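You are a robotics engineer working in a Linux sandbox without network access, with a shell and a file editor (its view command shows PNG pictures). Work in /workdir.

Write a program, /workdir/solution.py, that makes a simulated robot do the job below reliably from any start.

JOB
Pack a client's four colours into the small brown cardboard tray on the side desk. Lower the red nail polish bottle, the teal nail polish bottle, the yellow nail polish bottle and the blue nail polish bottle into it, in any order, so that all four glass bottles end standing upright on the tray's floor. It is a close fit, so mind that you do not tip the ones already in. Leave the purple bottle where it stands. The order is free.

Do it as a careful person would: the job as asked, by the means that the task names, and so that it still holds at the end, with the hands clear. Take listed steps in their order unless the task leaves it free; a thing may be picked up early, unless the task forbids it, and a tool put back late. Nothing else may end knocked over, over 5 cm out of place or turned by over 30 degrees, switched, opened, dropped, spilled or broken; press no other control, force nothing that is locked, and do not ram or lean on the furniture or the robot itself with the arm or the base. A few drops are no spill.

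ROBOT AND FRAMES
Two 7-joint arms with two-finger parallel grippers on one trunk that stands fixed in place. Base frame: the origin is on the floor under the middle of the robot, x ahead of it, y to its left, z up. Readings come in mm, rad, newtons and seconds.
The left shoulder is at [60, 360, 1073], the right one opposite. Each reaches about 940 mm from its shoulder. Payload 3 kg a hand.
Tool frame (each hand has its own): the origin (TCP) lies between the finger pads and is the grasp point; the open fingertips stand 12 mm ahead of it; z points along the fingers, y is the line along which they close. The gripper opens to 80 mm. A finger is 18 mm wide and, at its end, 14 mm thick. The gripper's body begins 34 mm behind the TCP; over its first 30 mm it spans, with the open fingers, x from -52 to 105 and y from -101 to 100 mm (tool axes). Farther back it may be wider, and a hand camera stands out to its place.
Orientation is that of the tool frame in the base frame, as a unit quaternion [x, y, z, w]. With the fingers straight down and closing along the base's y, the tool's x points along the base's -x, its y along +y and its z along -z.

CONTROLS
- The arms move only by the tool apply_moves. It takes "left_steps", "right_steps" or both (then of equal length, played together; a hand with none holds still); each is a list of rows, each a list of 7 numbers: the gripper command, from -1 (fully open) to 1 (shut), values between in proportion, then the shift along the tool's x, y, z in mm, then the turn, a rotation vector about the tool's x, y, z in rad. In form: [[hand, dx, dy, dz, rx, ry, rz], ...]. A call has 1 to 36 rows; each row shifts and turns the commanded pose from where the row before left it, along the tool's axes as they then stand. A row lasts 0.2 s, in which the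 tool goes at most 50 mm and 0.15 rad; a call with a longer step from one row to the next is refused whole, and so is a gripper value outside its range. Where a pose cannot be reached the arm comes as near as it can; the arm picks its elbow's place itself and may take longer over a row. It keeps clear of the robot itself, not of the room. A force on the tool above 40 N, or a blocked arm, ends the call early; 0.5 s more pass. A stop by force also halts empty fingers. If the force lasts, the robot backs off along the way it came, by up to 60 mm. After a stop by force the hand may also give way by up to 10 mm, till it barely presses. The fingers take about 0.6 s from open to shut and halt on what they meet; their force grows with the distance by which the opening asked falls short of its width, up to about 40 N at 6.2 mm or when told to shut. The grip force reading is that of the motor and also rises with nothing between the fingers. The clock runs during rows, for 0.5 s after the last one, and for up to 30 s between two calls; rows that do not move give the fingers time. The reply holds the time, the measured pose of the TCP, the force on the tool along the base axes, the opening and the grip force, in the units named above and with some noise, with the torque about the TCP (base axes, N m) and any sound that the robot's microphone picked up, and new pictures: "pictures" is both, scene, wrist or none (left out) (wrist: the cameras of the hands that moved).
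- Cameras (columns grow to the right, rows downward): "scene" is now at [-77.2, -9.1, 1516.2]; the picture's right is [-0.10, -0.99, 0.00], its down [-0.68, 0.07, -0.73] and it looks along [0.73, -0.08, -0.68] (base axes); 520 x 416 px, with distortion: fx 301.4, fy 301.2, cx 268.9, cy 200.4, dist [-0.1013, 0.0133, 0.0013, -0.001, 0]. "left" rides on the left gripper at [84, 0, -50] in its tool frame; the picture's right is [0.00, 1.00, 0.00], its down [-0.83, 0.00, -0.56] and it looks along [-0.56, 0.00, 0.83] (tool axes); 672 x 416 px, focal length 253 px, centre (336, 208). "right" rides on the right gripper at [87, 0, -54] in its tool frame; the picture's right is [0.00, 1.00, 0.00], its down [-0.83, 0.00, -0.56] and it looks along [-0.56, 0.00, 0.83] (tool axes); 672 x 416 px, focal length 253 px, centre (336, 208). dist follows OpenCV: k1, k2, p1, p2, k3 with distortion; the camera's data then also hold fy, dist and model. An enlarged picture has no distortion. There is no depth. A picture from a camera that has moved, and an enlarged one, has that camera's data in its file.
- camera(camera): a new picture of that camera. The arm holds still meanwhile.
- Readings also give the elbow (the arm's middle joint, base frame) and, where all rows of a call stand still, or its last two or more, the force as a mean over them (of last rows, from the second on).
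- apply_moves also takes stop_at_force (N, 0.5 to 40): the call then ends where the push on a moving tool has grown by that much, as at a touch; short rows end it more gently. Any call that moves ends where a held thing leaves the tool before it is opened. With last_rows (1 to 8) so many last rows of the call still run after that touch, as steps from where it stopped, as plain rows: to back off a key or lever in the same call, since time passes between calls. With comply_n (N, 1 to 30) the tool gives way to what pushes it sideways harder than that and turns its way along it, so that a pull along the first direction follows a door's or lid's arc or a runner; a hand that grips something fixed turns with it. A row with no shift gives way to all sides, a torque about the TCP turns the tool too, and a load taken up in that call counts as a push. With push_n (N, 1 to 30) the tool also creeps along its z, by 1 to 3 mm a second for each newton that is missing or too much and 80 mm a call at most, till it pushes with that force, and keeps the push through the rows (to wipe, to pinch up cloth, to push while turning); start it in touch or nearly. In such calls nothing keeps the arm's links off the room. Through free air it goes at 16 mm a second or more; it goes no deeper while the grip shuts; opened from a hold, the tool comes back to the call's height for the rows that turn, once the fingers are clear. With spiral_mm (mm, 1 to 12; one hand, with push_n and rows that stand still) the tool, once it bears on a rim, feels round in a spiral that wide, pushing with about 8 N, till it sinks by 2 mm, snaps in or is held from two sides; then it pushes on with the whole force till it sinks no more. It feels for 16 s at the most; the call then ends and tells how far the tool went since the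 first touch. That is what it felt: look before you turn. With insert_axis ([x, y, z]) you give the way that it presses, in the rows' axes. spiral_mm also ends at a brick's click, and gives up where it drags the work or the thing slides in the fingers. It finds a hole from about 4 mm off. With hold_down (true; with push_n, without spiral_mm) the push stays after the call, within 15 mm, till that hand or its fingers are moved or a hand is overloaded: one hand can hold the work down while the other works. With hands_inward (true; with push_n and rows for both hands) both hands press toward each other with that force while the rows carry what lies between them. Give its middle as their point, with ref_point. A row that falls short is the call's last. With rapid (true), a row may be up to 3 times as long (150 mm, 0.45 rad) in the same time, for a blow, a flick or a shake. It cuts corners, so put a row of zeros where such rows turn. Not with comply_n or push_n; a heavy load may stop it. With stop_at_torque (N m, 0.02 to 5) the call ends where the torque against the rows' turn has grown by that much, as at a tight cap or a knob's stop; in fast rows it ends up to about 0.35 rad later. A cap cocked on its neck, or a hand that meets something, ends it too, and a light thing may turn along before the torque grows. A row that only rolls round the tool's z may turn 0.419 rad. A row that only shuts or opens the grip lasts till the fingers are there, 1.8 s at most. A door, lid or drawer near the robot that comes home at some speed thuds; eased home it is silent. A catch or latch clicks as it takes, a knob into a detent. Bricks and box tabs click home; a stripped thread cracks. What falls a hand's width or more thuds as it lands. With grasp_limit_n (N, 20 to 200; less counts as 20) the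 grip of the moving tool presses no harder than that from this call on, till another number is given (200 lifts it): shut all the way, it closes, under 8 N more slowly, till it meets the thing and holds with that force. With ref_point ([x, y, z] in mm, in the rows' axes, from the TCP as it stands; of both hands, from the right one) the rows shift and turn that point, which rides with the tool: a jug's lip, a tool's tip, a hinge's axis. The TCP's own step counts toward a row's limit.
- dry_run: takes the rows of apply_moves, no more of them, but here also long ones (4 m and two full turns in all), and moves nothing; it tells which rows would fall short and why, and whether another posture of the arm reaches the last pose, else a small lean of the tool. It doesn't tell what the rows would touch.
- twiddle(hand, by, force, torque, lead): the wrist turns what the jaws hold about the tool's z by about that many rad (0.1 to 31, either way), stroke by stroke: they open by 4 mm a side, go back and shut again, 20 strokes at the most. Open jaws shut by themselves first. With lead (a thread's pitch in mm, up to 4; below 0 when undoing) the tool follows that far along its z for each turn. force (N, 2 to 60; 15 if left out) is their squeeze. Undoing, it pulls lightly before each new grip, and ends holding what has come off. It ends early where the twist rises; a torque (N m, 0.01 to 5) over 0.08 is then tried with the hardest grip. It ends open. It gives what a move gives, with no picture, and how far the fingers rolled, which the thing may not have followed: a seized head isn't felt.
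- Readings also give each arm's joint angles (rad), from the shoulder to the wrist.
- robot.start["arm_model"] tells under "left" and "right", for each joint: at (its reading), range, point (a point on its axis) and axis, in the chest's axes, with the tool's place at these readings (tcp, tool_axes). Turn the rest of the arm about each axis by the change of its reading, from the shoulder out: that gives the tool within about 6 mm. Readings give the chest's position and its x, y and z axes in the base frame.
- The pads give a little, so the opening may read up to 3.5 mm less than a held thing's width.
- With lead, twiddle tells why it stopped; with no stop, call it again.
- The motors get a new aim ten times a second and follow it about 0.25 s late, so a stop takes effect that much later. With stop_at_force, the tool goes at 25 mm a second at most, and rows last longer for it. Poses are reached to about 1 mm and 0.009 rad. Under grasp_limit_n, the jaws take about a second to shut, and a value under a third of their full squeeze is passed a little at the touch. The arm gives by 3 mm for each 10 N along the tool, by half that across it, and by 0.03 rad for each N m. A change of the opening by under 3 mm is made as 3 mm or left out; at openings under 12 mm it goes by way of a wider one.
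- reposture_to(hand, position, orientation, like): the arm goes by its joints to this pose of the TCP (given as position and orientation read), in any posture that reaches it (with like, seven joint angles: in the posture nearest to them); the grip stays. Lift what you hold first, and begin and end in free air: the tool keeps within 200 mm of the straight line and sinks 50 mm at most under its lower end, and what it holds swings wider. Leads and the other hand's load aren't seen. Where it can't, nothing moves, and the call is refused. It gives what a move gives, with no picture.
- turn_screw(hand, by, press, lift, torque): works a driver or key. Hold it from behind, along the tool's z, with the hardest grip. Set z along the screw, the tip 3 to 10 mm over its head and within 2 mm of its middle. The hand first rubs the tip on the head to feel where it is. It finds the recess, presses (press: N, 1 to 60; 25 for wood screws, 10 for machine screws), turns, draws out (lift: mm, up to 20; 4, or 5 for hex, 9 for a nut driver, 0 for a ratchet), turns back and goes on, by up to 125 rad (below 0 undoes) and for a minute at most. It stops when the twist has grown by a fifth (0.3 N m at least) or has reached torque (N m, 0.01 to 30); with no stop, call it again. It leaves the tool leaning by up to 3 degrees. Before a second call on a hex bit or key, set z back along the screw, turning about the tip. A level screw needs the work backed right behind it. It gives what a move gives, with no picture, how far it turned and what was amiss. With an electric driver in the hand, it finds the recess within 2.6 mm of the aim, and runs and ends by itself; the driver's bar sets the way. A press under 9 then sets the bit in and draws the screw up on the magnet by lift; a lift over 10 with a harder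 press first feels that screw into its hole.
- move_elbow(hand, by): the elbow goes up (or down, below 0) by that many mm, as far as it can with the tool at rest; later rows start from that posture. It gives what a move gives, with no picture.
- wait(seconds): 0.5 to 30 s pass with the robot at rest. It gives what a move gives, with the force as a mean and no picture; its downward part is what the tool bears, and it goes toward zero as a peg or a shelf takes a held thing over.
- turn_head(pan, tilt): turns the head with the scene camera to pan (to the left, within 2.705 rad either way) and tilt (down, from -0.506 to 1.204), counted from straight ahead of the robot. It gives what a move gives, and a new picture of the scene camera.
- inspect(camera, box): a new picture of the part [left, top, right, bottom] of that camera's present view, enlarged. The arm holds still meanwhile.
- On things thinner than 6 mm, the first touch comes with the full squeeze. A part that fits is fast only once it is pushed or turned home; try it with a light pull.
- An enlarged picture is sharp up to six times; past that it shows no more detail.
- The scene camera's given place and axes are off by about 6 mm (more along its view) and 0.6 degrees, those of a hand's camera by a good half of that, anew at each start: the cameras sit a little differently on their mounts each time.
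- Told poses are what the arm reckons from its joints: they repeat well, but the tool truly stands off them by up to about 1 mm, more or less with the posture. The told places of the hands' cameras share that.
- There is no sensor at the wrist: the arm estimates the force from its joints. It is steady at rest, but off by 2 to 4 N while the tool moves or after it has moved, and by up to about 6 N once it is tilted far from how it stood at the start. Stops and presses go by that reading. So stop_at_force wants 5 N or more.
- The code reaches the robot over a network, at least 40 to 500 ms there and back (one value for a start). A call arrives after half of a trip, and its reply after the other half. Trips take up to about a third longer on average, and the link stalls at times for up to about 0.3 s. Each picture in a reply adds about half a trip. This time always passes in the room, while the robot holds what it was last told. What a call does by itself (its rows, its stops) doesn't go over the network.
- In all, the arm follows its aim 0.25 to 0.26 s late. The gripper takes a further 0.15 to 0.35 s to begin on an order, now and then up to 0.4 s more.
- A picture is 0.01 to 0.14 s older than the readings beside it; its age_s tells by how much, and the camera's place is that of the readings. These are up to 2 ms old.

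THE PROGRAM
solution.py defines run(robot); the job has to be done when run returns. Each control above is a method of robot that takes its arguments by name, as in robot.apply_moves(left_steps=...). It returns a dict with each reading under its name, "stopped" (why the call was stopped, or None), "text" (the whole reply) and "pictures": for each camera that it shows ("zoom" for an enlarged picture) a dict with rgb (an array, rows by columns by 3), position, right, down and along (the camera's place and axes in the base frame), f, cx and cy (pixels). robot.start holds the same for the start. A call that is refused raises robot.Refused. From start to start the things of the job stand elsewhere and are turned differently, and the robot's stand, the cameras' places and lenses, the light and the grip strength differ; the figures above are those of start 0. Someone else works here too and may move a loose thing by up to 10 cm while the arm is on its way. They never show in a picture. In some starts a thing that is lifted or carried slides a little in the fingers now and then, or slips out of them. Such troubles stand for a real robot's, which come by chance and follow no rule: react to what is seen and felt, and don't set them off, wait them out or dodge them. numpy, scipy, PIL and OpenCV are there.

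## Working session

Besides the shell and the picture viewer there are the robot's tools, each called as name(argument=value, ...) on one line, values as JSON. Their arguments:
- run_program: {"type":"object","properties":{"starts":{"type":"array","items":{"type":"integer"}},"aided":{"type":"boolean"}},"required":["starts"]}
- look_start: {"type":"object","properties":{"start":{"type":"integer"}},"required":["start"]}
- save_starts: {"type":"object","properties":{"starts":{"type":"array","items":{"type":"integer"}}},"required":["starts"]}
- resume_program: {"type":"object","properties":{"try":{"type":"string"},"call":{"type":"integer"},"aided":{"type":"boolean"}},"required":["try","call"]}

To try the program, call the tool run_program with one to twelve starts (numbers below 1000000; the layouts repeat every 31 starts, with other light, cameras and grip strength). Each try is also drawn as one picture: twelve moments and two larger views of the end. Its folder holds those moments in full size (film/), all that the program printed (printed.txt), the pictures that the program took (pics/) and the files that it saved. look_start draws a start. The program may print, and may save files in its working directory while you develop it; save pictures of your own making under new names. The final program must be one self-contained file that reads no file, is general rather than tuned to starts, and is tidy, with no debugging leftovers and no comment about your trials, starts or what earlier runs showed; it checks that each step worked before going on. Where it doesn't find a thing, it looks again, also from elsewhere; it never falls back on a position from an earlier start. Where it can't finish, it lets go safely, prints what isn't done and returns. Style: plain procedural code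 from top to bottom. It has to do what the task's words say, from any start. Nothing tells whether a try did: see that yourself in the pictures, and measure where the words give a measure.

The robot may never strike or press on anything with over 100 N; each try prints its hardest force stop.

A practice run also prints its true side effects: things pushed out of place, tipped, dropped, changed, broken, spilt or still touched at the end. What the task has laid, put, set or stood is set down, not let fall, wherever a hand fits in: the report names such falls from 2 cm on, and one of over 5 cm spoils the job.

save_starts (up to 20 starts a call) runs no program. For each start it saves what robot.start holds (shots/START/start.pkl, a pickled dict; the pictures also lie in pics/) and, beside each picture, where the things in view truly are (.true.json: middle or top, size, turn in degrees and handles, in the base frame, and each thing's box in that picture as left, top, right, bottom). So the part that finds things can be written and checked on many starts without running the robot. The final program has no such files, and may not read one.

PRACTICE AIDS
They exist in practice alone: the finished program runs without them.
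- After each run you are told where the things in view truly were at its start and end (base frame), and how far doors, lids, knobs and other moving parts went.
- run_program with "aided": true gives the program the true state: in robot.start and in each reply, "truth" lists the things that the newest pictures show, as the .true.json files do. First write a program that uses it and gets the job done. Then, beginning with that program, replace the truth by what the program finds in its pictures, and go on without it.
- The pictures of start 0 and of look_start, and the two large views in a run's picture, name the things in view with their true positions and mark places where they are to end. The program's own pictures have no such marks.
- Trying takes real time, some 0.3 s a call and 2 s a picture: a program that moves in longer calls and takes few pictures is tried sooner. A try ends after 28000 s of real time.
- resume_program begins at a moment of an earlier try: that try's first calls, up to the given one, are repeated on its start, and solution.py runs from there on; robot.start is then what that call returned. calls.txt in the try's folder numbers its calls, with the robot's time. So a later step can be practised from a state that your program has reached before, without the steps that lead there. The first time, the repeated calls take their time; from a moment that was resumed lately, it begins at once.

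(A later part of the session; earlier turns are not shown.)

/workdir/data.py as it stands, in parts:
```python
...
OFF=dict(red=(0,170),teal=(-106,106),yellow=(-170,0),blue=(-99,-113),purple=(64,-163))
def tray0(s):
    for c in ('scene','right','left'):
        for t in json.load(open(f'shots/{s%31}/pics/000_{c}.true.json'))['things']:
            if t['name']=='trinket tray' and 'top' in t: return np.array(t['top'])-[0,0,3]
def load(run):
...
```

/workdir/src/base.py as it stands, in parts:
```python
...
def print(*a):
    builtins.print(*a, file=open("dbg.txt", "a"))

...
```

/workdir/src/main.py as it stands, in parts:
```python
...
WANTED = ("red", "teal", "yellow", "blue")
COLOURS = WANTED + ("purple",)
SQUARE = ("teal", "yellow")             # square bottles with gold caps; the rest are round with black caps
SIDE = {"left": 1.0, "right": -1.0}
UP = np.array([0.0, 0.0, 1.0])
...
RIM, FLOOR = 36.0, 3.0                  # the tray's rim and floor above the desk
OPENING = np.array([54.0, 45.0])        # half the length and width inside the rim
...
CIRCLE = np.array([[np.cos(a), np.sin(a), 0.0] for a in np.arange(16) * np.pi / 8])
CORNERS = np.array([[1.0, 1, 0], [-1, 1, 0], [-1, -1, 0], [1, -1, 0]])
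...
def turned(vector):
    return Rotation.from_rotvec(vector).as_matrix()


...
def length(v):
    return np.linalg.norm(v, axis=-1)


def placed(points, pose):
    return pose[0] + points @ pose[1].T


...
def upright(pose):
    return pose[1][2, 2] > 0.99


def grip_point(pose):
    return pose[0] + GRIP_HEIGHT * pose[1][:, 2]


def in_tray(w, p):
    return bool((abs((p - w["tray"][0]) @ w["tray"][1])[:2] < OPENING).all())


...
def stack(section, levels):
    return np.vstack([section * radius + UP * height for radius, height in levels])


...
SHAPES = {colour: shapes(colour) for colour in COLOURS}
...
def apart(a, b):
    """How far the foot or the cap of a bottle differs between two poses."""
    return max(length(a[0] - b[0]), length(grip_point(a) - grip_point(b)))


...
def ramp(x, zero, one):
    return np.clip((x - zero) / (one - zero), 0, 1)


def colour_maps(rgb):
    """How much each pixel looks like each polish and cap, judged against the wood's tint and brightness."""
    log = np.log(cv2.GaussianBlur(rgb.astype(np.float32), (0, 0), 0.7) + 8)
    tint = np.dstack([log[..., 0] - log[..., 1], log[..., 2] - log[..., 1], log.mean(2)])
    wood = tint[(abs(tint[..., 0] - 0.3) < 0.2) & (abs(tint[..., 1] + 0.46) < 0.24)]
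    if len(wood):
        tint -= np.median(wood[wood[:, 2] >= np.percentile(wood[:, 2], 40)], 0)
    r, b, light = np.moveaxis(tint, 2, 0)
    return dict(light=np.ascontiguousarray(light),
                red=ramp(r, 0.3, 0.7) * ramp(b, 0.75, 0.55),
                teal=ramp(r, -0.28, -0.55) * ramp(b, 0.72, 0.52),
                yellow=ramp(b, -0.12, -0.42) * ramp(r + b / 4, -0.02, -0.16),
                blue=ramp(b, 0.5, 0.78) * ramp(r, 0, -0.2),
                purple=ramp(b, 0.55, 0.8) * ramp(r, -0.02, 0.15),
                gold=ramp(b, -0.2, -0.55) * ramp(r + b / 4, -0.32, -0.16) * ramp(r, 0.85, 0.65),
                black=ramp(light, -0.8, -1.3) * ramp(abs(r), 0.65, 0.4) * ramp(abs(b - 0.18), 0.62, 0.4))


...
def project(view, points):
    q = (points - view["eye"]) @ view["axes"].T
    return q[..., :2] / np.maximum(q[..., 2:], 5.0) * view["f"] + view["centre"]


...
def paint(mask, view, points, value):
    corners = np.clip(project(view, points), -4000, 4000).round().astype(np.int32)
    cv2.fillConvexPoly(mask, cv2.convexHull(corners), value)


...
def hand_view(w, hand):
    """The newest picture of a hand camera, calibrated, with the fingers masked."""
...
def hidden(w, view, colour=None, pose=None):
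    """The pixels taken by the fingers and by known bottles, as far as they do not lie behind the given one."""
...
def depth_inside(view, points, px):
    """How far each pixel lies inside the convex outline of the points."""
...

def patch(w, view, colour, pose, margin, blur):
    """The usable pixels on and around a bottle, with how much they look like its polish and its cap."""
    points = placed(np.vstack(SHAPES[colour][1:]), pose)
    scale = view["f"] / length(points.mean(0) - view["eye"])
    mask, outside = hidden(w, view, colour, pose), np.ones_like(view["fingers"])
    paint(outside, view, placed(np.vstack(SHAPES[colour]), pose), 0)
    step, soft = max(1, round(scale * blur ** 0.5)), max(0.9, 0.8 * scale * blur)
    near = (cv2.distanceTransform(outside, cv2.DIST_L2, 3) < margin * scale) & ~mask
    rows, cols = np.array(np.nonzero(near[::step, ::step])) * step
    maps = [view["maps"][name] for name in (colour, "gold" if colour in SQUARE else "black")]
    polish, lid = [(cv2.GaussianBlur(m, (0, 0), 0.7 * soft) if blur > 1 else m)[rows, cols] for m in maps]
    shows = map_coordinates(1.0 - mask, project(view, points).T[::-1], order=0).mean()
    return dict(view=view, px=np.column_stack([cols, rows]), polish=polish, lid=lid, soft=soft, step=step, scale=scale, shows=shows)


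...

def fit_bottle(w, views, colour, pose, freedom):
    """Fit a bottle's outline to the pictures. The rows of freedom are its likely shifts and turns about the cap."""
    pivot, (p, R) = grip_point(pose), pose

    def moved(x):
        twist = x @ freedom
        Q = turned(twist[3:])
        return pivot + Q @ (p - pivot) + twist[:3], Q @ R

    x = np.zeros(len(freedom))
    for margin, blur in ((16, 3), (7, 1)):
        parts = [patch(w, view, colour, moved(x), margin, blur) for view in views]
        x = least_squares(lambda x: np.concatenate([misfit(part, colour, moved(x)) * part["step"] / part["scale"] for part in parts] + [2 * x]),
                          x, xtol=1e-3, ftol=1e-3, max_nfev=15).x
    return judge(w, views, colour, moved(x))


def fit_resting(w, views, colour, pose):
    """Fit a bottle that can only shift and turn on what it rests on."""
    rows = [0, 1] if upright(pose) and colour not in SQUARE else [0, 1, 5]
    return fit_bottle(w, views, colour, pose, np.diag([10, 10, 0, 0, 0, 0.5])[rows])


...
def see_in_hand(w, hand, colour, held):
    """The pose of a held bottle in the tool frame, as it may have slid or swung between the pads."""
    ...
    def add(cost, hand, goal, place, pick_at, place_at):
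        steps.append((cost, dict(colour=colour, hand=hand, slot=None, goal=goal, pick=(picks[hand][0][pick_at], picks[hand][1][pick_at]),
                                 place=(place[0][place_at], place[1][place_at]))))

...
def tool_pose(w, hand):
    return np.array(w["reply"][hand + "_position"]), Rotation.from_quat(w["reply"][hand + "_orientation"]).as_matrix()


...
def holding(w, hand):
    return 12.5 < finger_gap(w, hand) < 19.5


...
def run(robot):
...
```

```bash
cd /workdir && cat > off.py <<'EOF'
"""offline harness: views of logged runs made by main.py's own functions"""
import sys, pickle, glob, json, numpy as np, cv2
sys.path.insert(0, 'src')
import main as M
from main import *
from data import OFF, tray0
from scipy.optimize import linear_sum_assignment
def true_pose(b):
    a=(b['k']-b['c'])/np.linalg.norm(b['k']-b['c']); R=turned(UP*np.radians(b['yaw']))
    if b['tilt']>2: ax=np.cross(UP,a); R=turned(ax/(np.linalg.norm(ax)+1e-9)*np.arccos(a[2]))@R
    else: a=UP
    return b['c']-19*a,R
def frames(run):
    """yields dict(n, w (truth state), view, hand, reply)"""
    s=int(run.split('start')[1]); T=tray0(s)
    th={c:dict(c=T+[*d,19],yaw=-45,tilt=0,k=T+[*d,56]) for c,d in OFF.items()}
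    tray=(T.astype(float),turned(UP*np.radians(-45)))
    mounts={}
    log=pickle.load(open(run+'/log.pkl','rb'))
    out=[]
    for i,item in enumerate(log):
        r=item[-1]; n=item[0] if len(item)==3 else i
        truth=r.get('truth',[])
        seen=[t for t in truth if t['name']=='nail polish bottle']; caps=[t for t in truth if t['name']=='nail polish bottle cap']
        for t in truth:
            if t['name']=='trinket tray' and 'top' in t: tray=(np.array([*t['top'][:2],770.]),turned(UP*np.radians(t['yaw'])))
        names=list(th); now=set()
        if seen:
            C=np.array([[np.sqrt(np.linalg.norm(np.array(t['centre'])-th[c]['c']))+1000*((min(t['size'])<26)!=(c in('teal','yellow'))) for c in names] for t in seen])
            for a,j in zip(*linear_sum_assignment(C)):
                t=seen[a]; b=dict(c=np.array(t['centre'],float),yaw=t['yaw'],tilt=t['tilt']); b['k']=b['c']+[0,0,37]
                if t['tilt']>2 and caps:
                    k=min(caps,key=lambda k:abs(np.linalg.norm(k['centre']-b['c'])-37)); b['k']=np.array(k['centre'],float)
                th[names[j]]=b; now.add(names[j])
        for name,p in r['pictures'].items():
            if name not in SIDE: continue
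            w=dict(reply=r,mounts=mounts,tray=tray,bottles={c:true_pose(b) for c,b in th.items()},doubtful=set(),hand=name,places=[])
            w['out of reach']=[]
            v=hand_view(w,name)
            out.append(dict(run=run,n=n,w=w,hand=name,seen=now))
    return out
def view_of(f):
    w=f['w']; saved={k:(m,list(e)) for k,(m,e) in w['mounts'].items()}
    old=M.mount_error; M.mount_error=lambda *a:None
    v=hand_view(w,f['hand']); M.mount_error=old
    v['rgb']=w['reply']['pictures'][f['hand']]['rgb']; return v
def draw(view,items,centre,half=70,zoom=4,img=None):
    img=view['rgb'] if img is None else img
    c=project(view,centre).round().astype(int); x0,y0=c-half
    Mx=np.array([[zoom,0,-x0*zoom+(zoom-1)/2],[0,zoom,-y0*zoom+(zoom-1)/2]],float)
    out=cv2.warpAffine(img,Mx,(2*half*zoom,2*half*zoom),flags=cv2.INTER_LINEAR)
    if out.ndim==2: out=np.dstack([(out*255).astype(np.uint8)]*3)
    out=np.ascontiguousarray(out)
    for colour,pose,col in items:
        for sh in SHAPES[colour][::2]:
            px=(project(view,placed(sh,pose))-[x0,y0])*zoom+(zoom-1)/2
            cv2.polylines(out,[cv2.convexHull(px.round().astype(np.int32))],True,col,1)
    return out
def save(name,rows):
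    cv2.imwrite(name,np.vstack([np.hstack(r) for r in rows])[...,::-1])
EOF
cat > t.py <<'EOF'
from off import *
F=frames('runs/009_start4'); print([f['n'] for f in F])
rows=[[],[]]
for n,c in ((38,'blue'),(46,'red'),(61,'blue'),(57,'red')):
    f=[f for f in F if f['n']==n][0]; v=view_of(f); b=f['w']['bottles'][c]
    rows[0].append(draw(v,[(c,b,(0,255,0))],grip_point(b)-15*UP,half=60,zoom=3))
    rows[1].append(draw(v,[(c,b,(0,255,0))],grip_point(b)-15*UP,half=60,zoom=3,img=v['maps']['black']))
save('v/a.png',rows)
EOF
python3 t.py
```

```text
[7, 8, 10, 12, 14, 15, 19, 22, 24, 26, 27, 32, 34, 36, 38, 39, 40, 44, 45, 46, 48, 50, 52, 53, 57, 58, 59, 60, 61]
```

View /workdir/v/a.png

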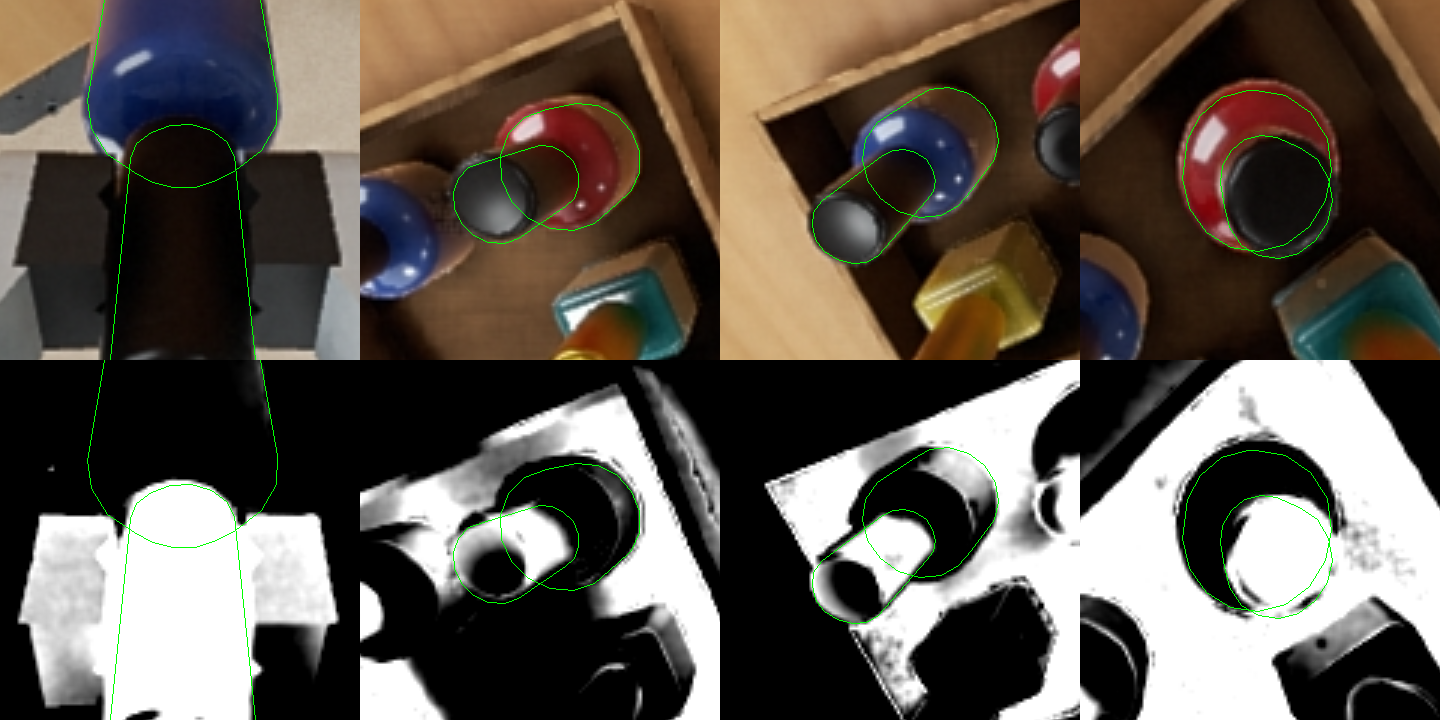

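```bash
cd /workdir && cat > mkf.py <<'EOF'
from off import *
import os
for run in sys.argv[1:]:
    F=frames(run); pickle.dump(F,open('v/F_'+os.path.basename(run)+'.pkl','wb')); print(run,len(F))
EOF
time (python3 mkf.py runs/006_start1 runs/006_start2 runs/006_start27 runs/006_start4 runs/005_start0 runs/009_start4 & python3 mkf.py runs/006_start5 runs/006_start6 runs/006_start7 runs/006_start8 runs/005_start3; wait)
cat >> off.py <<'EOF'
def all_frames(pat='*'):
    return [f for p in sorted(glob.glob(f'v/F_{pat}.pkl')) for f in pickle.load(open(p,'rb'))]
def tint_of(rgb):
    log = np.log(cv2.GaussianBlur(rgb.astype(np.float32), (0, 0), 0.7) + 8)
    tint = np.dstack([log[..., 0] - log[..., 1], log[..., 2] - log[..., 1], log.mean(2)])
    wood = tint[(abs(tint[..., 0] - 0.3) < 0.2) & (abs(tint[..., 1] + 0.46) < 0.24)]
    return tint - np.median(wood[wood[:, 2] >= np.percentile(wood[:, 2], 40)], 0)
EOF
cat > t.py <<'EOF'
from off import *
import collections
S=collections.defaultdict(list)
for f in all_frames():
    w=f['w']; v=view_of(f); t=tint_of(v['rgb'])
    m=np.zeros_like(v['fingers']); paint(m,v,placed(CORNERS*[*(OPENING-2),0]+RIM*UP,w['tray']),1)
    S[f['run'],'tray'].append(t[(m>0)&~hidden(w,v)][::7])
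    for c in ('red','blue'):
        b=w['bottles'][c]
        if not upright(b) or b[0][2]>775 or c not in f['seen']: continue
        hid=hidden(w,v,c,b)
        top=np.zeros_like(m); paint(top,v,placed(stack(CIRCLE,[(5.5,73)]),b),1)
        big=np.zeros_like(m); paint(big,v,placed(stack(CIRCLE,[(8.5,73)]),b),1)
        side=np.zeros_like(m); paint(side,v,placed(stack(CIRCLE,[(5.5,43),(5.5,70)]),b),1)
        k='in' if in_tray(w,b[0]) else 'out'
        S[f['run'],'top'+k].append(t[(top>0)&~hid]); S[f['run'],'side'+k].append(t[(side>0)&(big==0)&~hid])
for k in sorted(S,key=lambda k:k[::-1]):
    a=np.vstack(S[k]); 
    if len(a): print(k,len(a),*[np.round(np.percentile(a[:,i],[3,15,50,85,97]),2) for i in range(3)])
EOF
python3 t.py
```

```text
runs/006_start5 21
runs/006_start6 25
runs/006_start7 21
runs/006_start8 29
runs/005_start3 21
runs/006_start1 13
runs/006_start2 25
runs/006_start27 21
runs/006_start4 21
runs/005_start0 21
runs/009_start4 29
('runs/005_start0', 'sidein') 2198 [-0.18 -0.03  0.19  0.4   0.53] [-0.11 -0.03  0.09  0.25  0.36] [-2.43 -2.31 -2.03 -1.61 -1.35]
('runs/005_start3', 'sidein') 5093 [-0.16 -0.05  0.06  0.23  0.41] [-0.11  0.    0.13  0.25  0.33] [-2.43 -2.28 -2.07 -1.85 -1.23]
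('runs/006_start2', 'sidein') 6124 [-0.04  0.06  0.14  0.22  0.38] [-0.18  0.02  0.18  0.26  0.33] [-2.46 -2.35 -2.22 -1.98 -1.71]
('runs/006_start27', 'sidein') 761 [0.09 0.17 0.32 0.57 0.67] [-0.15 -0.04  0.11  0.42  0.54] [-2.1  -1.99 -1.73 -1.37 -1.19]
('runs/006_start4', 'sidein') 7705 [0.03 0.14 0.2  0.27 0.38] [-0.36 -0.16 -0.01  0.09  0.21] [-2.26 -2.08 -1.93 -1.75 -1.27]
('runs/006_start5', 'sidein') 3574 [-0.07  0.02  0.15  0.37  0.62] [-0.12 -0.03  0.07  0.18  0.28] [-2.36 -2.25 -2.08 -1.9  -1.65]
('runs/006_start6', 'sidein') 2957 [0.03 0.09 0.2  0.4  0.57] [-0.12 -0.02  0.09  0.18  0.28] [-2.23 -2.12 -1.88 -1.6  -1.22]
('runs/006_start7', 'sidein') 3510 [0.09 0.17 0.23 0.39 0.55] [-0.14 -0.02  0.09  0.15  0.2 ] [-2.12 -2.04 -1.89 -1.71 -1.47]
('runs/006_start8', 'sidein') 3509 [0.05 0.12 0.22 0.48 0.82] [-0.18 -0.08  0.04  0.14  0.21] [-2.22 -2.07 -1.88 -1.59 -1.29]
('runs/009_start4', 'sidein') 5616 [0.08 0.17 0.26 0.41 0.61] [-0.11 -0.02  0.07  0.21  0.4 ] [-2.24 -2.06 -1.85 -1.61 -1.4 ]
('runs/005_start0', 'sideout') 11553 [0.07 0.16 0.21 0.29 0.33] [-0.13 -0.04  0.08  0.16  0.27] [-2.18 -2.08 -1.97 -1.83 -1.56]
('runs/005_start3', 'sideout') 10020 [-0.11  0.05  0.15  0.23  0.29] [-0.03  0.05  0.13  0.23  0.35] [-2.23 -2.06 -1.89 -1.72 -1.37]
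('runs/006_start1', 'sideout') 6143 [0.15 0.2  0.28 0.41 0.49] [-0.15 -0.06  0.03  0.09  0.14] [-1.91 -1.83 -1.72 -1.54 -1.36]
('runs/006_start2', 'sideout') 18489 [0.05 0.11 0.16 0.23 0.3 ] [-0.13 -0.02  0.1   0.2   0.28] [-2.31 -2.19 -2.03 -1.76 -1.39]
('runs/006_start27', 'sideout') 12398 [0.16 0.2  0.25 0.34 0.4 ] [-0.18 -0.12  0.06  0.17  0.29] [-2.09 -2.   -1.85 -1.64 -1.35]
('runs/006_start4', 'sideout') 10653 [0.1  0.19 0.24 0.3  0.35] [-0.2  -0.13  0.04  0.12  0.18] [-2.11 -1.99 -1.89 -1.79 -1.66]
('runs/006_start5', 'sideout') 15320 [0.09 0.16 0.23 0.3  0.37] [-0.14 -0.04  0.05  0.16  0.25] [-2.25 -2.12 -2.   -1.85 -1.51]
('runs/006_start6', 'sideout') 13528 [0.03 0.12 0.19 0.25 0.31] [-0.07  0.03  0.12  0.21  0.33] [-2.16 -2.08 -1.95 -1.79 -1.6 ]
('runs/006_start7', 'sideout') 8508 [0.1  0.2  0.26 0.31 0.39] [-0.1  -0.02  0.06  0.14  0.24] [-2.13 -2.06 -1.93 -1.78 -1.57]
('runs/006_start8', 'sideout') 12629 [0.02 0.11 0.2  0.29 0.43] [-0.12 -0.01  0.1   0.2   0.29] [-2.22 -2.11 -1.94 -1.76 -1.5 ]
('runs/009_start4', 'sideout') 11237 [0.05 0.14 0.2  0.26 0.32] [-0.14 -0.02  0.07  0.15  0.24] [-2.21 -2.12 -1.99 -1.86 -1.75]
('runs/005_start0', 'topin') 2032 [-0.2  -0.19 -0.17 -0.15 -0.13] [0.33 0.35 0.37 0.39 0.42] [-1.98 -1.89 -1.56 -1.15 -0.74]
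('runs/005_start3', 'topin') 2730 [-0.3  -0.28 -0.21 -0.18 -0.15] [0.33 0.37 0.4  0.43 0.44] [-2.   -1.83 -1.56 -0.77  0.43]
('runs/006_start2', 'topin') 3400 [-0.3  -0.29 -0.27 -0.18 -0.13] [0.35 0.39 0.41 0.43 0.47] [-2.23 -2.11 -1.16 -0.27  0.16]
('runs/006_start27', 'topin') 1435 [-0.16 -0.14 -0.12 -0.08 -0.05] [0.34 0.35 0.37 0.4  0.42] [-2.14 -1.94 -1.72 -1.32 -0.96]
('runs/006_start4', 'topin') 3937 [-0.21 -0.19 -0.17 -0.15 -0.13] [0.33 0.34 0.35 0.37 0.38] [-1.69 -1.42 -1.33 -1.24 -0.72]
('runs/006_start5', 'topin') 1749 [-0.26 -0.24 -0.17 -0.13 -0.1 ] [0.31 0.34 0.38 0.4  0.42] [-2.26 -2.12 -1.95 -0.95  0.06]
('runs/006_start6', 'topin') 3915 [-0.23 -0.2  -0.15 -0.07 -0.02] [0.27 0.32 0.37 0.41 0.44] [-2.15 -2.06 -1.95 -1.77 -1.37]
('runs/006_start7', 'topin') 3172 [-0.18 -0.16 -0.11 -0.02 -0.  ] [0.25 0.29 0.36 0.39 0.41] [-2.08 -2.03 -1.91 -1.67 -1.32]
('runs/006_start8', 'topin') 2878 [-0.22 -0.18 -0.14 -0.09 -0.06] [0.27 0.3  0.34 0.39 0.43] [-2.12 -1.99 -1.86 -1.59 -1.45]
('runs/009_start4', 'topin') 7631 [-0.24 -0.21 -0.16 -0.1  -0.04] [0.28 0.33 0.38 0.41 0.42] [-2.17 -2.   -1.78 -1.25 -0.43]
('runs/005_start0', 'topout') 3296 [-0.28 -0.24 -0.18 -0.15 -0.08] [0.28 0.33 0.36 0.4  0.43] [-2.51 -2.32 -1.56 -0.9   0.08]
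('runs/005_start3', 'topout') 2650 [-0.32 -0.28 -0.25 -0.21 -0.16] [0.32 0.37 0.4  0.45 0.48] [-2.43 -2.35 -1.82 -0.86 -0.17]
('runs/006_start1', 'topout') 4337 [-0.22 -0.18 -0.13 -0.08 -0.03] [0.27 0.32 0.37 0.41 0.45] [-2.62 -2.53 -2.37 -1.9  -1.22]
('runs/006_start2', 'topout') 6944 [-0.33 -0.31 -0.26 -0.2  -0.16] [0.31 0.36 0.41 0.44 0.48] [-2.54 -2.43 -1.85 -1.02 -0.46]
('runs/006_start27', 'topout') 4778 [-0.25 -0.19 -0.14 -0.11 -0.06] [0.32 0.34 0.37 0.41 0.45] [-2.52 -2.44 -1.51 -1.14 -0.63]
('runs/006_start4', 'topout') 3475 [-0.26 -0.22 -0.19 -0.15 -0.12] [0.32 0.34 0.37 0.4  0.43] [-2.51 -2.4  -1.43 -1.27 -0.88]
('runs/006_start5', 'topout') 3908 [-0.32 -0.28 -0.23 -0.17 -0.11] [0.29 0.35 0.39 0.42 0.45] [-2.41 -2.24 -1.6  -0.61  0.35]
('runs/006_start6', 'topout') 4627 [-0.31 -0.24 -0.18 -0.15 -0.11] [0.31 0.34 0.36 0.42 0.46] [-2.51 -2.35 -1.6  -1.35  0.19]
('runs/006_start7', 'topout') 3218 [-0.25 -0.22 -0.17 -0.14 -0.11] [0.33 0.34 0.38 0.41 0.43] [-2.47 -2.39 -1.52 -0.58  0.42]
('runs/006_start8', 'topout') 5428 [-0.33 -0.26 -0.19 -0.13 -0.08] [0.26 0.31 0.37 0.43 0.48] [-2.65 -2.5  -2.01 -1.53 -0.54]
('runs/009_start4', 'topout') 3995 [-0.31 -0.27 -0.24 -0.19 -0.16] [0.35 0.37 0.4  0.42 0.44] [-2.5  -2.29 -1.31 -0.62  0.08]
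('runs/005_start0', 'tray') 26334 [0.07 0.1  0.15 0.24 0.4 ] [-0.29 -0.16 -0.06  0.02  0.15] [-2.43 -1.73 -0.91 -0.58 -0.46]
('runs/005_start3', 'tray') 22716 [0.03 0.06 0.12 0.2  0.37] [-0.24 -0.14 -0.03  0.04  0.18] [-2.34 -1.61 -0.9  -0.45 -0.25]
('runs/006_start1', 'tray') 19654 [0.1  0.13 0.15 0.17 0.19] [-0.08 -0.05 -0.03 -0.    0.01] [-1.14 -0.89 -0.59 -0.44 -0.36]
('runs/006_start2', 'tray') 34021 [-0.    0.03  0.08  0.22  0.33] [-0.3  -0.16 -0.02  0.04  0.21] [-2.51 -2.   -0.95 -0.41 -0.26]
('runs/006_start27', 'tray') 31836 [0.06 0.1  0.15 0.34 0.52] [-0.39 -0.18 -0.03  0.03  0.15] [-2.44 -1.78 -0.68 -0.32 -0.16]
('runs/006_start4', 'tray') 20415 [0.08 0.12 0.17 0.28 0.56] [-0.29 -0.17 -0.07  0.    0.16] [-2.43 -1.83 -0.97 -0.58 -0.4 ]
('runs/006_start5', 'tray') 33065 [-0.    0.04  0.11  0.26  0.45] [-0.33 -0.18 -0.02  0.04  0.27] [-2.55 -1.97 -0.82 -0.37 -0.15]
('runs/006_start6', 'tray') 26427 [0.06 0.1  0.16 0.3  0.41] [-0.47 -0.2  -0.06  0.02  0.18] [-2.51 -1.88 -1.07 -0.63 -0.43]
('runs/006_start7', 'tray') 28629 [0.08 0.13 0.18 0.32 0.44] [-0.44 -0.18 -0.05 -0.    0.2 ] [-2.42 -1.81 -0.89 -0.57 -0.33]
('runs/006_start8', 'tray') 38280 [0.04 0.1  0.15 0.25 0.37] [-0.31 -0.17 -0.05 -0.    0.14] [-2.43 -1.6  -0.88 -0.54 -0.37]
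('runs/009_start4', 'tray') 32626 [0.02 0.08 0.16 0.3  0.41] [-0.34 -0.18 -0.05  0.04  0.23] [-2.53 -2.03 -1.22 -0.56 -0.3 ]
real	0m28.641s
user	0m48.235s
sys	0m4.915s
```

```bash
cd /workdir && python3 - <<'EOF'
s=open('src/main.py').read()
s=s.replace('''                black=ramp(light, -0.8, -1.3) * ramp(abs(r), 0.65, 0.4) * ramp(abs(b - 0.18), 0.62, 0.4))
''','''                black=ramp(light, -0.8, -1.3) * ramp(abs(r), 0.65, 0.4) * ramp(abs(b - 0.18), 0.62, 0.4),
                grey=ramp(b - r, 0.22, 0.4) * ramp(b, 0.63, 0.52) * ramp(r, -0.48, -0.36))
''')
old=s[s.index('def patch('):s.index('def fit_bottle(')]
new='''def cap_maps(w, view, colour):
    """Where a cap may be and where one surely is. A black cap's side looks like the tray's inside; its grey top doesn't."""
    maps, tray = view["maps"], np.zeros_like(view["fingers"])
    if colour in SQUARE:
        return maps["gold"], maps["gold"]
    paint(tray, view, placed(stack(CORNERS * [*(OPENING + 3), 0], [(1, 0), (1, RIM)]), w["tray"]), 1)
    return np.maximum(maps["black"], maps["grey"]), np.where(tray, maps["grey"], maps["black"])


def patch(w, view, colour, pose, margin, blur):
    """The usable pixels on and around a bottle, with how much they look like its polish and its cap."""
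    points = placed(np.vstack(SHAPES[colour][1:]), pose)
    scale = view["f"] / length(points.mean(0) - view["eye"])
    mask, outside = hidden(w, view, colour, pose), np.ones_like(view["fingers"])
    paint(outside, view, placed(np.vstack(SHAPES[colour]), pose), 0)
    step, soft = max(1, round(scale * blur ** 0.5)), max(0.9, 0.8 * scale * blur)
    near = (cv2.distanceTransform(outside, cv2.DIST_L2, 3) < margin * scale) & ~mask
    rows, cols = np.array(np.nonzero(near[::step, ::step])) * step
    polish, may, sure = [(cv2.GaussianBlur(m, (0, 0), 0.7 * soft) if blur > 1 else m)[rows, cols]
                         for m in (view["maps"][colour], *cap_maps(w, view, colour))]
    shows = map_coordinates(1.0 - mask, project(view, points).T[::-1], order=0).mean()
    return dict(view=view, px=np.column_stack([cols, rows]), polish=polish, may=may, sure=sure * (1 - polish),
                soft=soft, step=step, scale=scale, shows=shows)


def outlines(part, colour, pose):
    """How much each pixel of a patch belongs to the bottle, to its shoulder and to its cap."""
    body, shoulder, cap = (0.5 + 0.5 * np.tanh(depth_inside(part["view"], placed(shape, pose), part["px"]) / part["soft"])
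                           for shape in SHAPES[colour])
    whole = np.maximum(body, cap)
    if (part["view"]["eye"] - pose[0]) @ pose[1][:, 2] < 38:
        cap = cap * (1 - body)
    return whole, shoulder * (1 - cap), cap


def misfit(part, colour, pose):
    (whole, shoulder, cap), polish = outlines(part, colour, pose), part["polish"]
    return np.append(shoulder * (polish - 1) + (1 - whole) * polish, cap * (part["may"] - 1) + (1 - cap) * part["sure"])


def judge(w, views, colour, pose):
    """How much of the pictures a pose explains, how much of the bottle shows, and whether the two agree."""
    gain, sums, shows = 0.0, np.zeros((3, 2)), []
    for view in views:
        part = patch(w, view, colour, pose, 8, 1)
        (whole, shoulder, cap), polish = outlines(part, colour, pose), part["polish"]
        gain += ((polish ** 2 + part["sure"] ** 2).sum() - (misfit(part, colour, pose) ** 2).sum()) * part["step"] ** 2
        sums += [[shoulder @ polish, shoulder.sum()], [cap @ part["may"], cap.sum()], [whole @ polish, polish.sum()]]
        shows.append(part["shows"])
    shares = sums[:, 0] / (sums[:, 1] + 1e-6)
    return dict(pose=pose, gain=gain, shows=max(shows), shares=shares, good=max(shows) > 0.6 and bool((shares > [0.45, 0.65, 0.78]).all()))


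'''
s=s.replace(old,new)
open('src/main.py','w').write(s)
EOF
cat > ev3.py <<'EOF'
from off import *
import collections
from multiprocessing import Pool
def job(p):
    out=[]; rng=np.random.default_rng(0)
    for f in pickle.load(open(p,'rb')):
        w=f['w']; v=view_of(f); tp=tool_pose(w,f['hand'])[0]
        for c in COLOURS:
            b=w['bottles'][c]
            if c not in f['seen'] or length(grip_point(b)-tp)<30: continue
            if judge(w,[v],c,b)['shows']<0.75: continue
            fit=fit_resting(w,[v],c,(b[0]+[*rng.normal(0,2,2),0],b[1]))
            out.append(dict(run=f['run'],n=f['n'],c=c,up=upright(b),tray=in_tray(w,b[0]),err=apart(fit['pose'],b),shares=fit['shares'],shows=fit['shows'],good=fit['good'],dist=length((b[0]-v['eye'])[:2])))
    return out
if __name__=='__main__':
    R=sum(Pool(2).map(job,sorted(glob.glob('v/F_*.pkl'))),[]); pickle.dump(R,open('v/ev3.pkl','wb'))
    S=collections.defaultdict(list)
    for r in R: S[r['c'],r['tray'],r['up']].append([r['err'],*r['shares'],r['good']])
    for k in sorted(S):
        a=np.array(S[k]); print(k,len(a),'err',np.round(np.percentile(a[:,0],[50,90,100]),1),*[np.round(np.percentile(a[:,i],[0,5,50]),2) for i in (1,2,3)],'bad',int((1-a[:,4]).sum()))
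    for r in R:
        if not r['good'] or r['err']>5: print(r['run'],r['n'],r['c'],r['tray'],r['up'],round(r['err'],1),np.round(r['shares'],2),round(r['shows'],2),round(r['dist']))
EOF
export OMP_NUM_THREADS=1 OPENBLAS_NUM_THREADS=1; time python3 ev3.py
```

```text
('blue', False, np.False_) 2 err [1.2 1.3 1.3] [0.85 0.85 0.88] [0.92 0.93 0.94] [0.99 0.99 0.99] bad 0
('blue', False, np.True_) 80 err [0.9 2.5 4.6] [0.72 0.78 0.89] [0.84 0.9  0.96] [0.96 0.97 0.98] bad 0
('blue', True, np.True_) 17 err [1.1 1.7 2.3] [0.69 0.7  0.77] [0.89 0.9  0.93] [0.89 0.9  0.92] bad 0
('purple', False, np.True_) 61 err [1.4 2.4 4.3] [0.76 0.77 0.83] [0.91 0.93 0.96] [0.98 0.99 0.99] bad 0
('red', False, np.False_) 2 err [1.2 1.4 1.4] [0.93 0.93 0.95] [0.91 0.91 0.92] [0.94 0.94 0.95] bad 0
('red', False, np.True_) 43 err [0.7 2.  3.2] [0.7  0.75 0.82] [0.77 0.78 0.89] [0.91 0.92 0.96] bad 0
('red', True, np.True_) 70 err [1.4 3.2 4.9] [0.65 0.7  0.81] [0.78 0.82 0.9 ] [0.56 0.65 0.84] bad 21
('teal', False, np.True_) 44 err [1.  2.2 5. ] [0.74 0.79 0.9 ] [0.72 0.75 0.86] [0.96 0.97 0.98] bad 0
('teal', True, np.True_) 72 err [1.3 3.2 7. ] [0.6  0.7  0.83] [0.72 0.76 0.85] [0.65 0.8  0.94] bad 3
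('yellow', False, np.True_) 20 err [ 1.   4.6 11.1] [0.62 0.65 0.78] [0.79 0.81 0.92] [0.93 0.94 0.97] bad 0
('yellow', True, np.True_) 60 err [1.  2.  3.3] [0.47 0.6  0.82] [0.82 0.85 0.94] [0.82 0.9  0.96] bad 0
runs/005_start0 16 red True True 2.8 [0.75 0.92 0.77] 1.0 44
runs/005_start0 17 red True True 2.9 [0.72 0.93 0.69] 1.0 45
runs/005_start0 21 red True True 0.9 [0.76 0.87 0.63] 0.94 105
runs/005_start0 22 red True True 0.3 [0.7  0.84 0.69] 1.0 105
runs/005_start3 21 red True True 0.9 [0.76 0.9  0.71] 0.94 105
runs/005_start3 22 red True True 0.9 [0.74 0.86 0.74] 1.0 104
runs/006_start27 17 red True True 1.1 [0.72 0.78 0.71] 1.0 67
runs/006_start27 21 red True True 1.6 [0.75 0.9  0.61] 1.0 38
runs/006_start27 22 red True True 1.7 [0.7  0.9  0.56] 1.0 40
runs/006_start4 12 red True True 0.9 [0.88 0.86 0.67] 0.99 79
runs/006_start4 18 red True True 1.9 [0.91 0.92 0.74] 0.96 98
runs/006_start4 20 red True True 2.5 [0.91 0.97 0.74] 0.8 97
runs/006_start4 22 red True True 1.0 [0.8  0.81 0.74] 0.8 120
runs/006_start6 25 red True True 0.7 [0.76 0.92 0.71] 1.0 22
runs/006_start6 26 red True True 0.5 [0.72 0.93 0.65] 1.0 23
runs/006_start7 3 teal False True 5.0 [0.95 0.72 0.97] 1.0 191
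runs/006_start7 16 teal True True 3.7 [0.93 0.76 0.71] 0.62 106
runs/006_start7 21 red True True 0.2 [0.74 0.93 0.66] 1.0 22
runs/006_start7 22 red True True 0.5 [0.74 0.94 0.66] 1.0 24
runs/006_start8 21 red True True 2.9 [0.81 0.89 0.75] 1.0 39
runs/009_start4 26 teal True True 7.0 [0.94 0.83 0.96] 1.0 258
runs/009_start4 39 teal True True 4.7 [0.98 0.76 0.67] 0.7 93
runs/009_start4 40 teal True True 5.0 [0.97 0.74 0.65] 0.62 99
runs/009_start4 44 yellow False True 11.1 [0.93 0.81 0.96] 0.7 256
runs/009_start4 45 red True True 1.5 [0.68 0.94 0.74] 1.0 30
runs/009_start4 45 yellow False True 5.1 [0.8  0.79 0.96] 1.0 229
runs/009_start4 53 red True True 1.0 [0.7  0.92 0.67] 1.0 18
runs/009_start4 57 red True True 0.9 [0.65 0.95 0.67] 1.0 18
real	0m17.518s
user	0m32.297s
sys	0m0.389s
```

```bash
cd /workdir && cat > t.py <<'EOF'
from off import *
F=all_frames()
rows=[[],[]]
for run,n,c in (('runs/006_start27',22,'red'),('runs/005_start0',21,'red'),('runs/009_start4',40,'teal'),('runs/009_start4',44,'yellow'),('runs/006_start7',16,'teal')):
    f=[f for f in F if f['n']==n and f['run']==run][0]; v=view_of(f); b=f['w']['bottles'][c]
    rows[0].append(draw(v,[(c,b,(0,255,0))],grip_point(b)-25*UP,half=50,zoom=3))
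    rows[1].append(draw(v,[(c,b,(0,255,0))],grip_point(b)-25*UP,half=50,zoom=3,img=v['maps'][c]*~hidden(f['w'],v,c,b)))
save('v/a.png',rows)
import collections
S=collections.defaultdict(list)
for f in F:
    w=f['w']; v=view_of(f); t=tint_of(v['rgb']); c='red'; b=w['bottles'][c]
    if c not in f['seen']: continue
    part=patch(w,v,c,b,8,1); 
    if part['shows']<.7: continue
    whole,sh,cap=outlines(part,c,b); tt=t[part['px'][:,1],part['px'][:,0]]
    k=in_tray(w,b[0]); S[k,'in'].append(tt[(sh>.9)&(part['polish']>.3)]); S[k,'out'].append(tt[(whole<.05)&(part['polish']>.3)])
for k in sorted(S):
    a=np.vstack(S[k]); print(k,len(a),*[np.round(np.percentile(a[:,i],[3,15,50,85,97]),2) for i in range(3)], np.round(np.percentile(a[:,0]+a[:,1],[3,15,50,85,97]),2))
EOF
python3 t.py
```

```text
(False, 'in') 34395 [0.54 0.87 1.15 1.4  1.71] [-0.07  0.2   0.39  0.46  0.51] [-1.86 -1.39 -1.06 -0.77 -0.43] [0.85 1.11 1.5  1.82 2.15]
(False, 'out') 543 [0.42 0.43 0.5  0.69 0.91] [-1.42 -0.27  0.13  0.26  0.34] [-1.16 -1.05 -0.59 -0.38 -0.3 ] [-0.96  0.18  0.66  0.91  1.12]
(True, 'in') 37623 [0.53 0.79 1.04 1.3  1.58] [-0.01  0.22  0.37  0.44  0.49] [-1.96 -1.53 -1.15 -0.8  -0.5 ] [0.79 1.06 1.39 1.69 2.01]
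(True, 'out') 10949 [0.42 0.44 0.51 0.67 0.82] [-0.92 -0.23  0.03  0.2   0.3 ] [-2.52 -2.36 -2.12 -1.64 -0.7 ] [-0.27  0.27  0.55  0.79  0.99]
```

View /workdir/v/a.png

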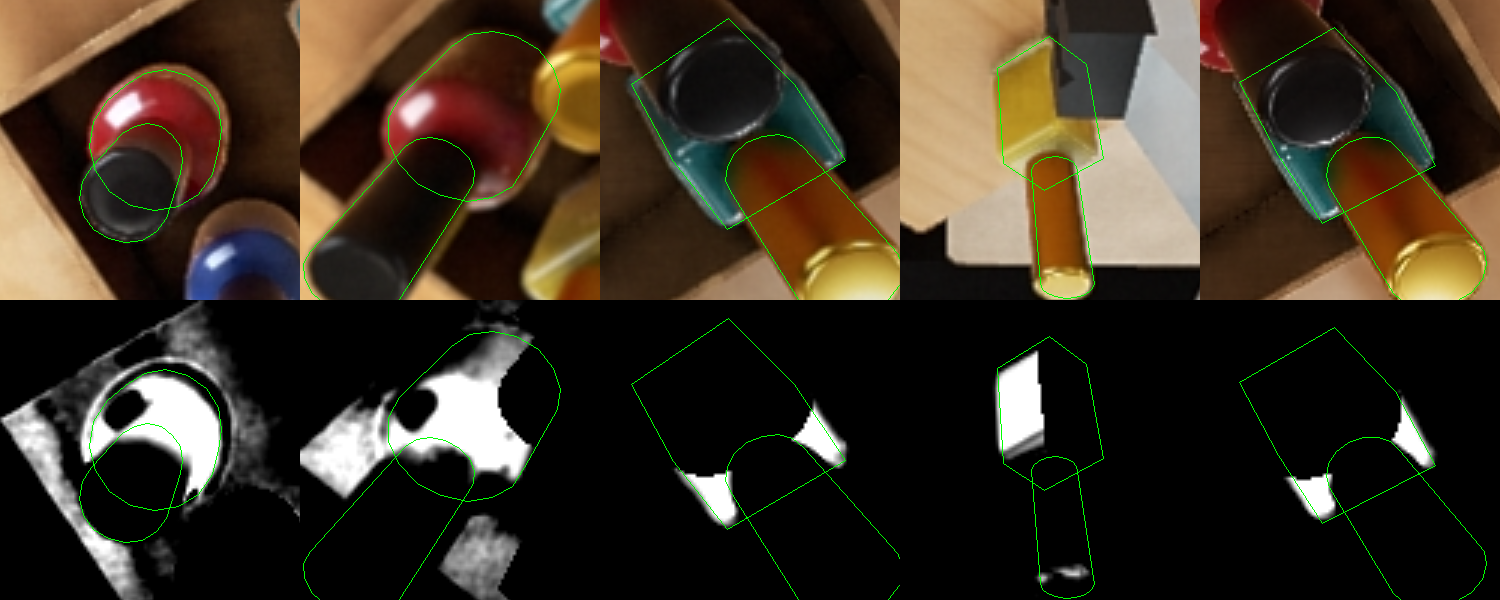

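```bash
cd /workdir && python3 - <<'EOF'
s=open('src/main.py').read()
s=s.replace('red=ramp(r, 0.3, 0.7) * ramp(b, 0.75, 0.55),','red=ramp(r, 0.3, 0.7) * ramp(r + b, 0.6, 1.0) * ramp(b, 0.75, 0.55),')
s=s.replace('''def patch(w, view, colour, pose, margin, blur):''','''def share_in_sight(view, mask, points):
    canvas = np.zeros_like(view["fingers"])
    paint(canvas, view, points, 1)
    return min(canvas[~mask].sum() / (cv2.contourArea(cv2.convexHull(project(view, points).astype(np.float32))) + 1), 1)


def patch(w, view, colour, pose, margin, blur):''')
s=s.replace('''    shows = map_coordinates(1.0 - mask, project(view, points).T[::-1], order=0).mean()
''','''    shoulder, cap = (share_in_sight(view, mask, placed(shape, pose)) for shape in SHAPES[colour][1:])
''')
s=s.replace('''soft=soft, step=step, scale=scale, shows=shows)''','''soft=soft, step=step, scale=scale, shows=min(shoulder, cap + 0.3))''')
s=s.replace('''    points = placed(np.vstack(SHAPES[colour][1:]), pose)
    scale = view["f"] / length(points.mean(0) - view["eye"])
''','''    scale = view["f"] / length(pose[0] + 42 * pose[1][:, 2] - view["eye"])
''')
open('src/main.py','w').write(s)
EOF
export OMP_NUM_THREADS=1 OPENBLAS_NUM_THREADS=1; time python3 ev3.py
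```

```text
('blue', False, np.False_) 2 err [1.2 1.3 1.3] [0.85 0.85 0.88] [0.92 0.93 0.94] [0.99 0.99 0.99] bad 0
('blue', False, np.True_) 73 err [0.9 2.4 3.4] [0.72 0.77 0.89] [0.88 0.9  0.95] [0.96 0.97 0.98] bad 0
('blue', True, np.True_) 17 err [1.1 1.7 2.3] [0.69 0.69 0.77] [0.89 0.9  0.93] [0.89 0.9  0.92] bad 0
('purple', False, np.True_) 56 err [1.4 2.4 4.3] [0.75 0.77 0.83] [0.91 0.93 0.96] [0.98 0.99 0.99] bad 0
('red', False, np.False_) 2 err [1.3 1.5 1.6] [0.91 0.91 0.92] [0.91 0.91 0.92] [0.99 0.99 0.99] bad 0
('red', False, np.True_) 39 err [0.6 1.6 2. ] [0.65 0.68 0.77] [0.77 0.78 0.88] [0.96 0.96 0.98] bad 0
('red', True, np.True_) 71 err [1.  2.6 4.4] [0.6  0.64 0.75] [0.78 0.82 0.9 ] [0.81 0.84 0.95] bad 0
('teal', False, np.True_) 51 err [1. 2. 5.] [0.75 0.8  0.9 ] [0.66 0.74 0.86] [0.96 0.97 0.98] bad 0
('teal', True, np.True_) 70 err [1.1 2.3 7. ] [0.61 0.7  0.83] [0.76 0.78 0.87] [0.8  0.82 0.95] bad 0
('yellow', False, np.True_) 24 err [1.1 5.1 7.6] [0.63 0.66 0.79] [0.57 0.68 0.92] [0.93 0.95 0.98] bad 1
('yellow', True, np.True_) 69 err [1.  2.1 3.2] [0.47 0.61 0.82] [0.82 0.85 0.94] [0.82 0.91 0.96] bad 0
runs/005_start0 12 yellow False True 5.1 [0.7  0.67 0.98] 1 243
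runs/005_start3 3 yellow False True 5.2 [0.83 0.57 0.99] 0.83 320
runs/006_start7 3 teal False True 5.0 [0.95 0.72 0.97] 1 191
runs/009_start4 22 teal True True 5.2 [0.95 0.81 0.97] 1 259
runs/009_start4 22 yellow False True 7.6 [0.84 0.76 0.97] 0.89 318
runs/009_start4 26 teal True True 7.0 [0.94 0.83 0.96] 1 258
runs/009_start4 45 yellow False True 5.1 [0.8  0.79 0.96] 1 229
real	0m21.694s
user	0m38.801s
sys	0m0.357s
```

```bash
cd /workdir && cat > ev4.py <<'EOF'
from off import *
import collections
from multiprocessing import Pool
def job(p):
    out=[]; rng=np.random.default_rng(0)
    for f in pickle.load(open(p,'rb')):
        w=f['w']; h=f['hand']; p,R=tool_pose(w,h)
        if not holding(w,h): continue
        c=min(COLOURS,key=lambda c:length(grip_point(w['bottles'][c])-p)); b=w['bottles'][c]
        if length(grip_point(b)-p)>30: continue
        held=((b[0]-p)@R,R.T@b[1]); true=-held[0]@held[1][:,2]
        for slide in (0,7,14):
            if true-slide<56: guess=(held[0]-held[1][:,2]*0,held[1]) 
            guess=(held[0]+held[1][:,2]*slide+[rng.normal(0,.7),0,0],held[1])
            w2=dict(w,bottles=dict(w['bottles']))
            v,got=see_in_hand(w2,h,c,guess)
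            out.append((f['run'],f['n'],c,slide,true,-got[0]@got[1][:,2]-true,*(w2['bottles'][c][0]-b[0])@R,np.degrees(np.arccos(min(1,got[1][:,2]@held[1][:,2])))))
    return out
if __name__=='__main__':
    R=sum(Pool(2).map(job,sorted(glob.glob('v/F_*.pkl'))),[])
    for c in WANTED:
      for s in (0,7,14):
        a=np.array([r[5:] for r in R if r[2]==c and r[3]==s]); print(c,s,len(a),np.round(a.mean(0),1),np.round(a.std(0),1),np.round(abs(a).max(0),1))
    for r in R:
        if abs(r[5])>3 or abs(r[6])>3.5 or r[4]>61 and r[3]==0: print(r[:4],np.round(r[4:],1))
EOF
export OMP_NUM_THREADS=1 OPENBLAS_NUM_THREADS=1; time python3 ev4.py
cat > t.py <<'EOF'
from off import *
F=all_frames('009*')
rows=[[],[]]
for n,c in ((38,'blue'),(26,'red'),(15,'teal')):
    f=[f for f in F if f['n']==n][0]; v=view_of(f); b=f['w']['bottles'][c]
    img=v['rgb'].copy(); img[v['fingers']>0]//=2; img[v['fingers']>0]+=np.array([0,60,0],np.uint8)
    rows[0].append(draw(v,[(c,b,(0,255,0))],grip_point(b)-20*UP,half=120,zoom=2,img=img))
    rows[1].append(draw(v,[(c,b,(0,255,0))],grip_point(b)-20*UP,half=120,zoom=2,img=np.maximum(v['maps'][c],.5*cap_maps(f['w'],v,c)[1])*(v['fingers']==0)))
save('v/a.png',rows)
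EOF
python3 t.py
```

```text
red 0 20 [ 1.1 -1.1 -0.   0.6  0.6] [1.  1.7 0.  0.5 0.4] [3.  4.  0.  1.7 1.4]
red 7 20 [ 0.8 -1.  -0.   0.4  0.7] [0.8 1.6 0.  0.4 0.5] [2.6 3.6 0.  1.2 1.7]
red 14 20 [ 0.5 -0.7 -0.   0.2  0.8] [0.6 1.4 0.  0.4 0.5] [1.8 3.1 0.  0.7 2. ]
teal 0 20 [0.2 1.2 0.  0.4 0.9] [1.2 1.  0.  1.  0.4] [2.8 2.7 0.  2.8 1.6]
teal 7 20 [-0.1  1.4  0.   0.2  0.7] [1.2 1.  0.  1.1 0.4] [2.4 2.7 0.  2.3 1.5]
teal 14 20 [-0.4  1.5  0.  -0.1  0.6] [1.3 1.1 0.  1.1 0.3] [2.5 3.  0.  2.3 1.2]
yellow 0 20 [0.3 1.1 0.  0.6 0.8] [1.1 1.  0.  1.  0.4] [2.5 3.3 0.1 2.1 1.5]
yellow 7 20 [-0.   1.4  0.   0.3  0.7] [1.  1.  0.  0.9 0.3] [2.7 3.3 0.1 1.9 1.2]
yellow 14 20 [-0.2  1.5  0.   0.1  0.7] [1.1 1.  0.  0.9 0.4] [2.2 2.9 0.1 1.6 1.2]
blue 0 20 [-0.9  1.2  0.  -0.8  0.5] [2.3 1.4 0.  2.2 0.6] [10.4  7.   0.   9.8  2.7]
blue 7 20 [-1.6  1.7  0.  -1.4  0.5] [3.8 2.4 0.  3.6 0.7] [14.3  9.   0.  13.4  2.6]
blue 14 20 [-1.7  1.7  0.  -1.5  0.5] [3.7 2.2 0.  3.5 0.7] [14.1  8.3  0.  13.4  2.4]
('runs/006_start2', 16, 'red', 0) [60.7  2.2 -4.  -0.   0.4  1.4]
('runs/006_start2', 16, 'red', 7) [60.7  1.5 -3.6 -0.  -0.1  1.7]
('runs/006_start27', 15, 'red', 0) [59.7  3.  -4.  -0.   1.7  0.7]
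('runs/006_start4', 20, 'blue', 7) [ 60.5 -14.3   9.   -0.  -13.4   2.4]
('runs/006_start4', 20, 'blue', 14) [ 60.5 -14.1   8.3  -0.  -13.4   2.4]
('runs/006_start8', 10, 'red', 0) [59.2  3.  -3.6 -0.   1.5  1.1]
('runs/006_start8', 10, 'red', 7) [59.2  2.6 -3.5 -0.   1.2  1.3]
('runs/009_start4', 38, 'blue', 0) [ 58.  -10.4   7.    0.   -9.8   2.7]
('runs/009_start4', 38, 'blue', 7) [ 58.  -10.9   8.3   0.  -10.2   2.6]
('runs/009_start4', 38, 'blue', 14) [ 58.  -10.9   7.6   0.  -10.3   2.4]
real	0m17.300s
user	0m29.653s
sys	0m0.289s
```

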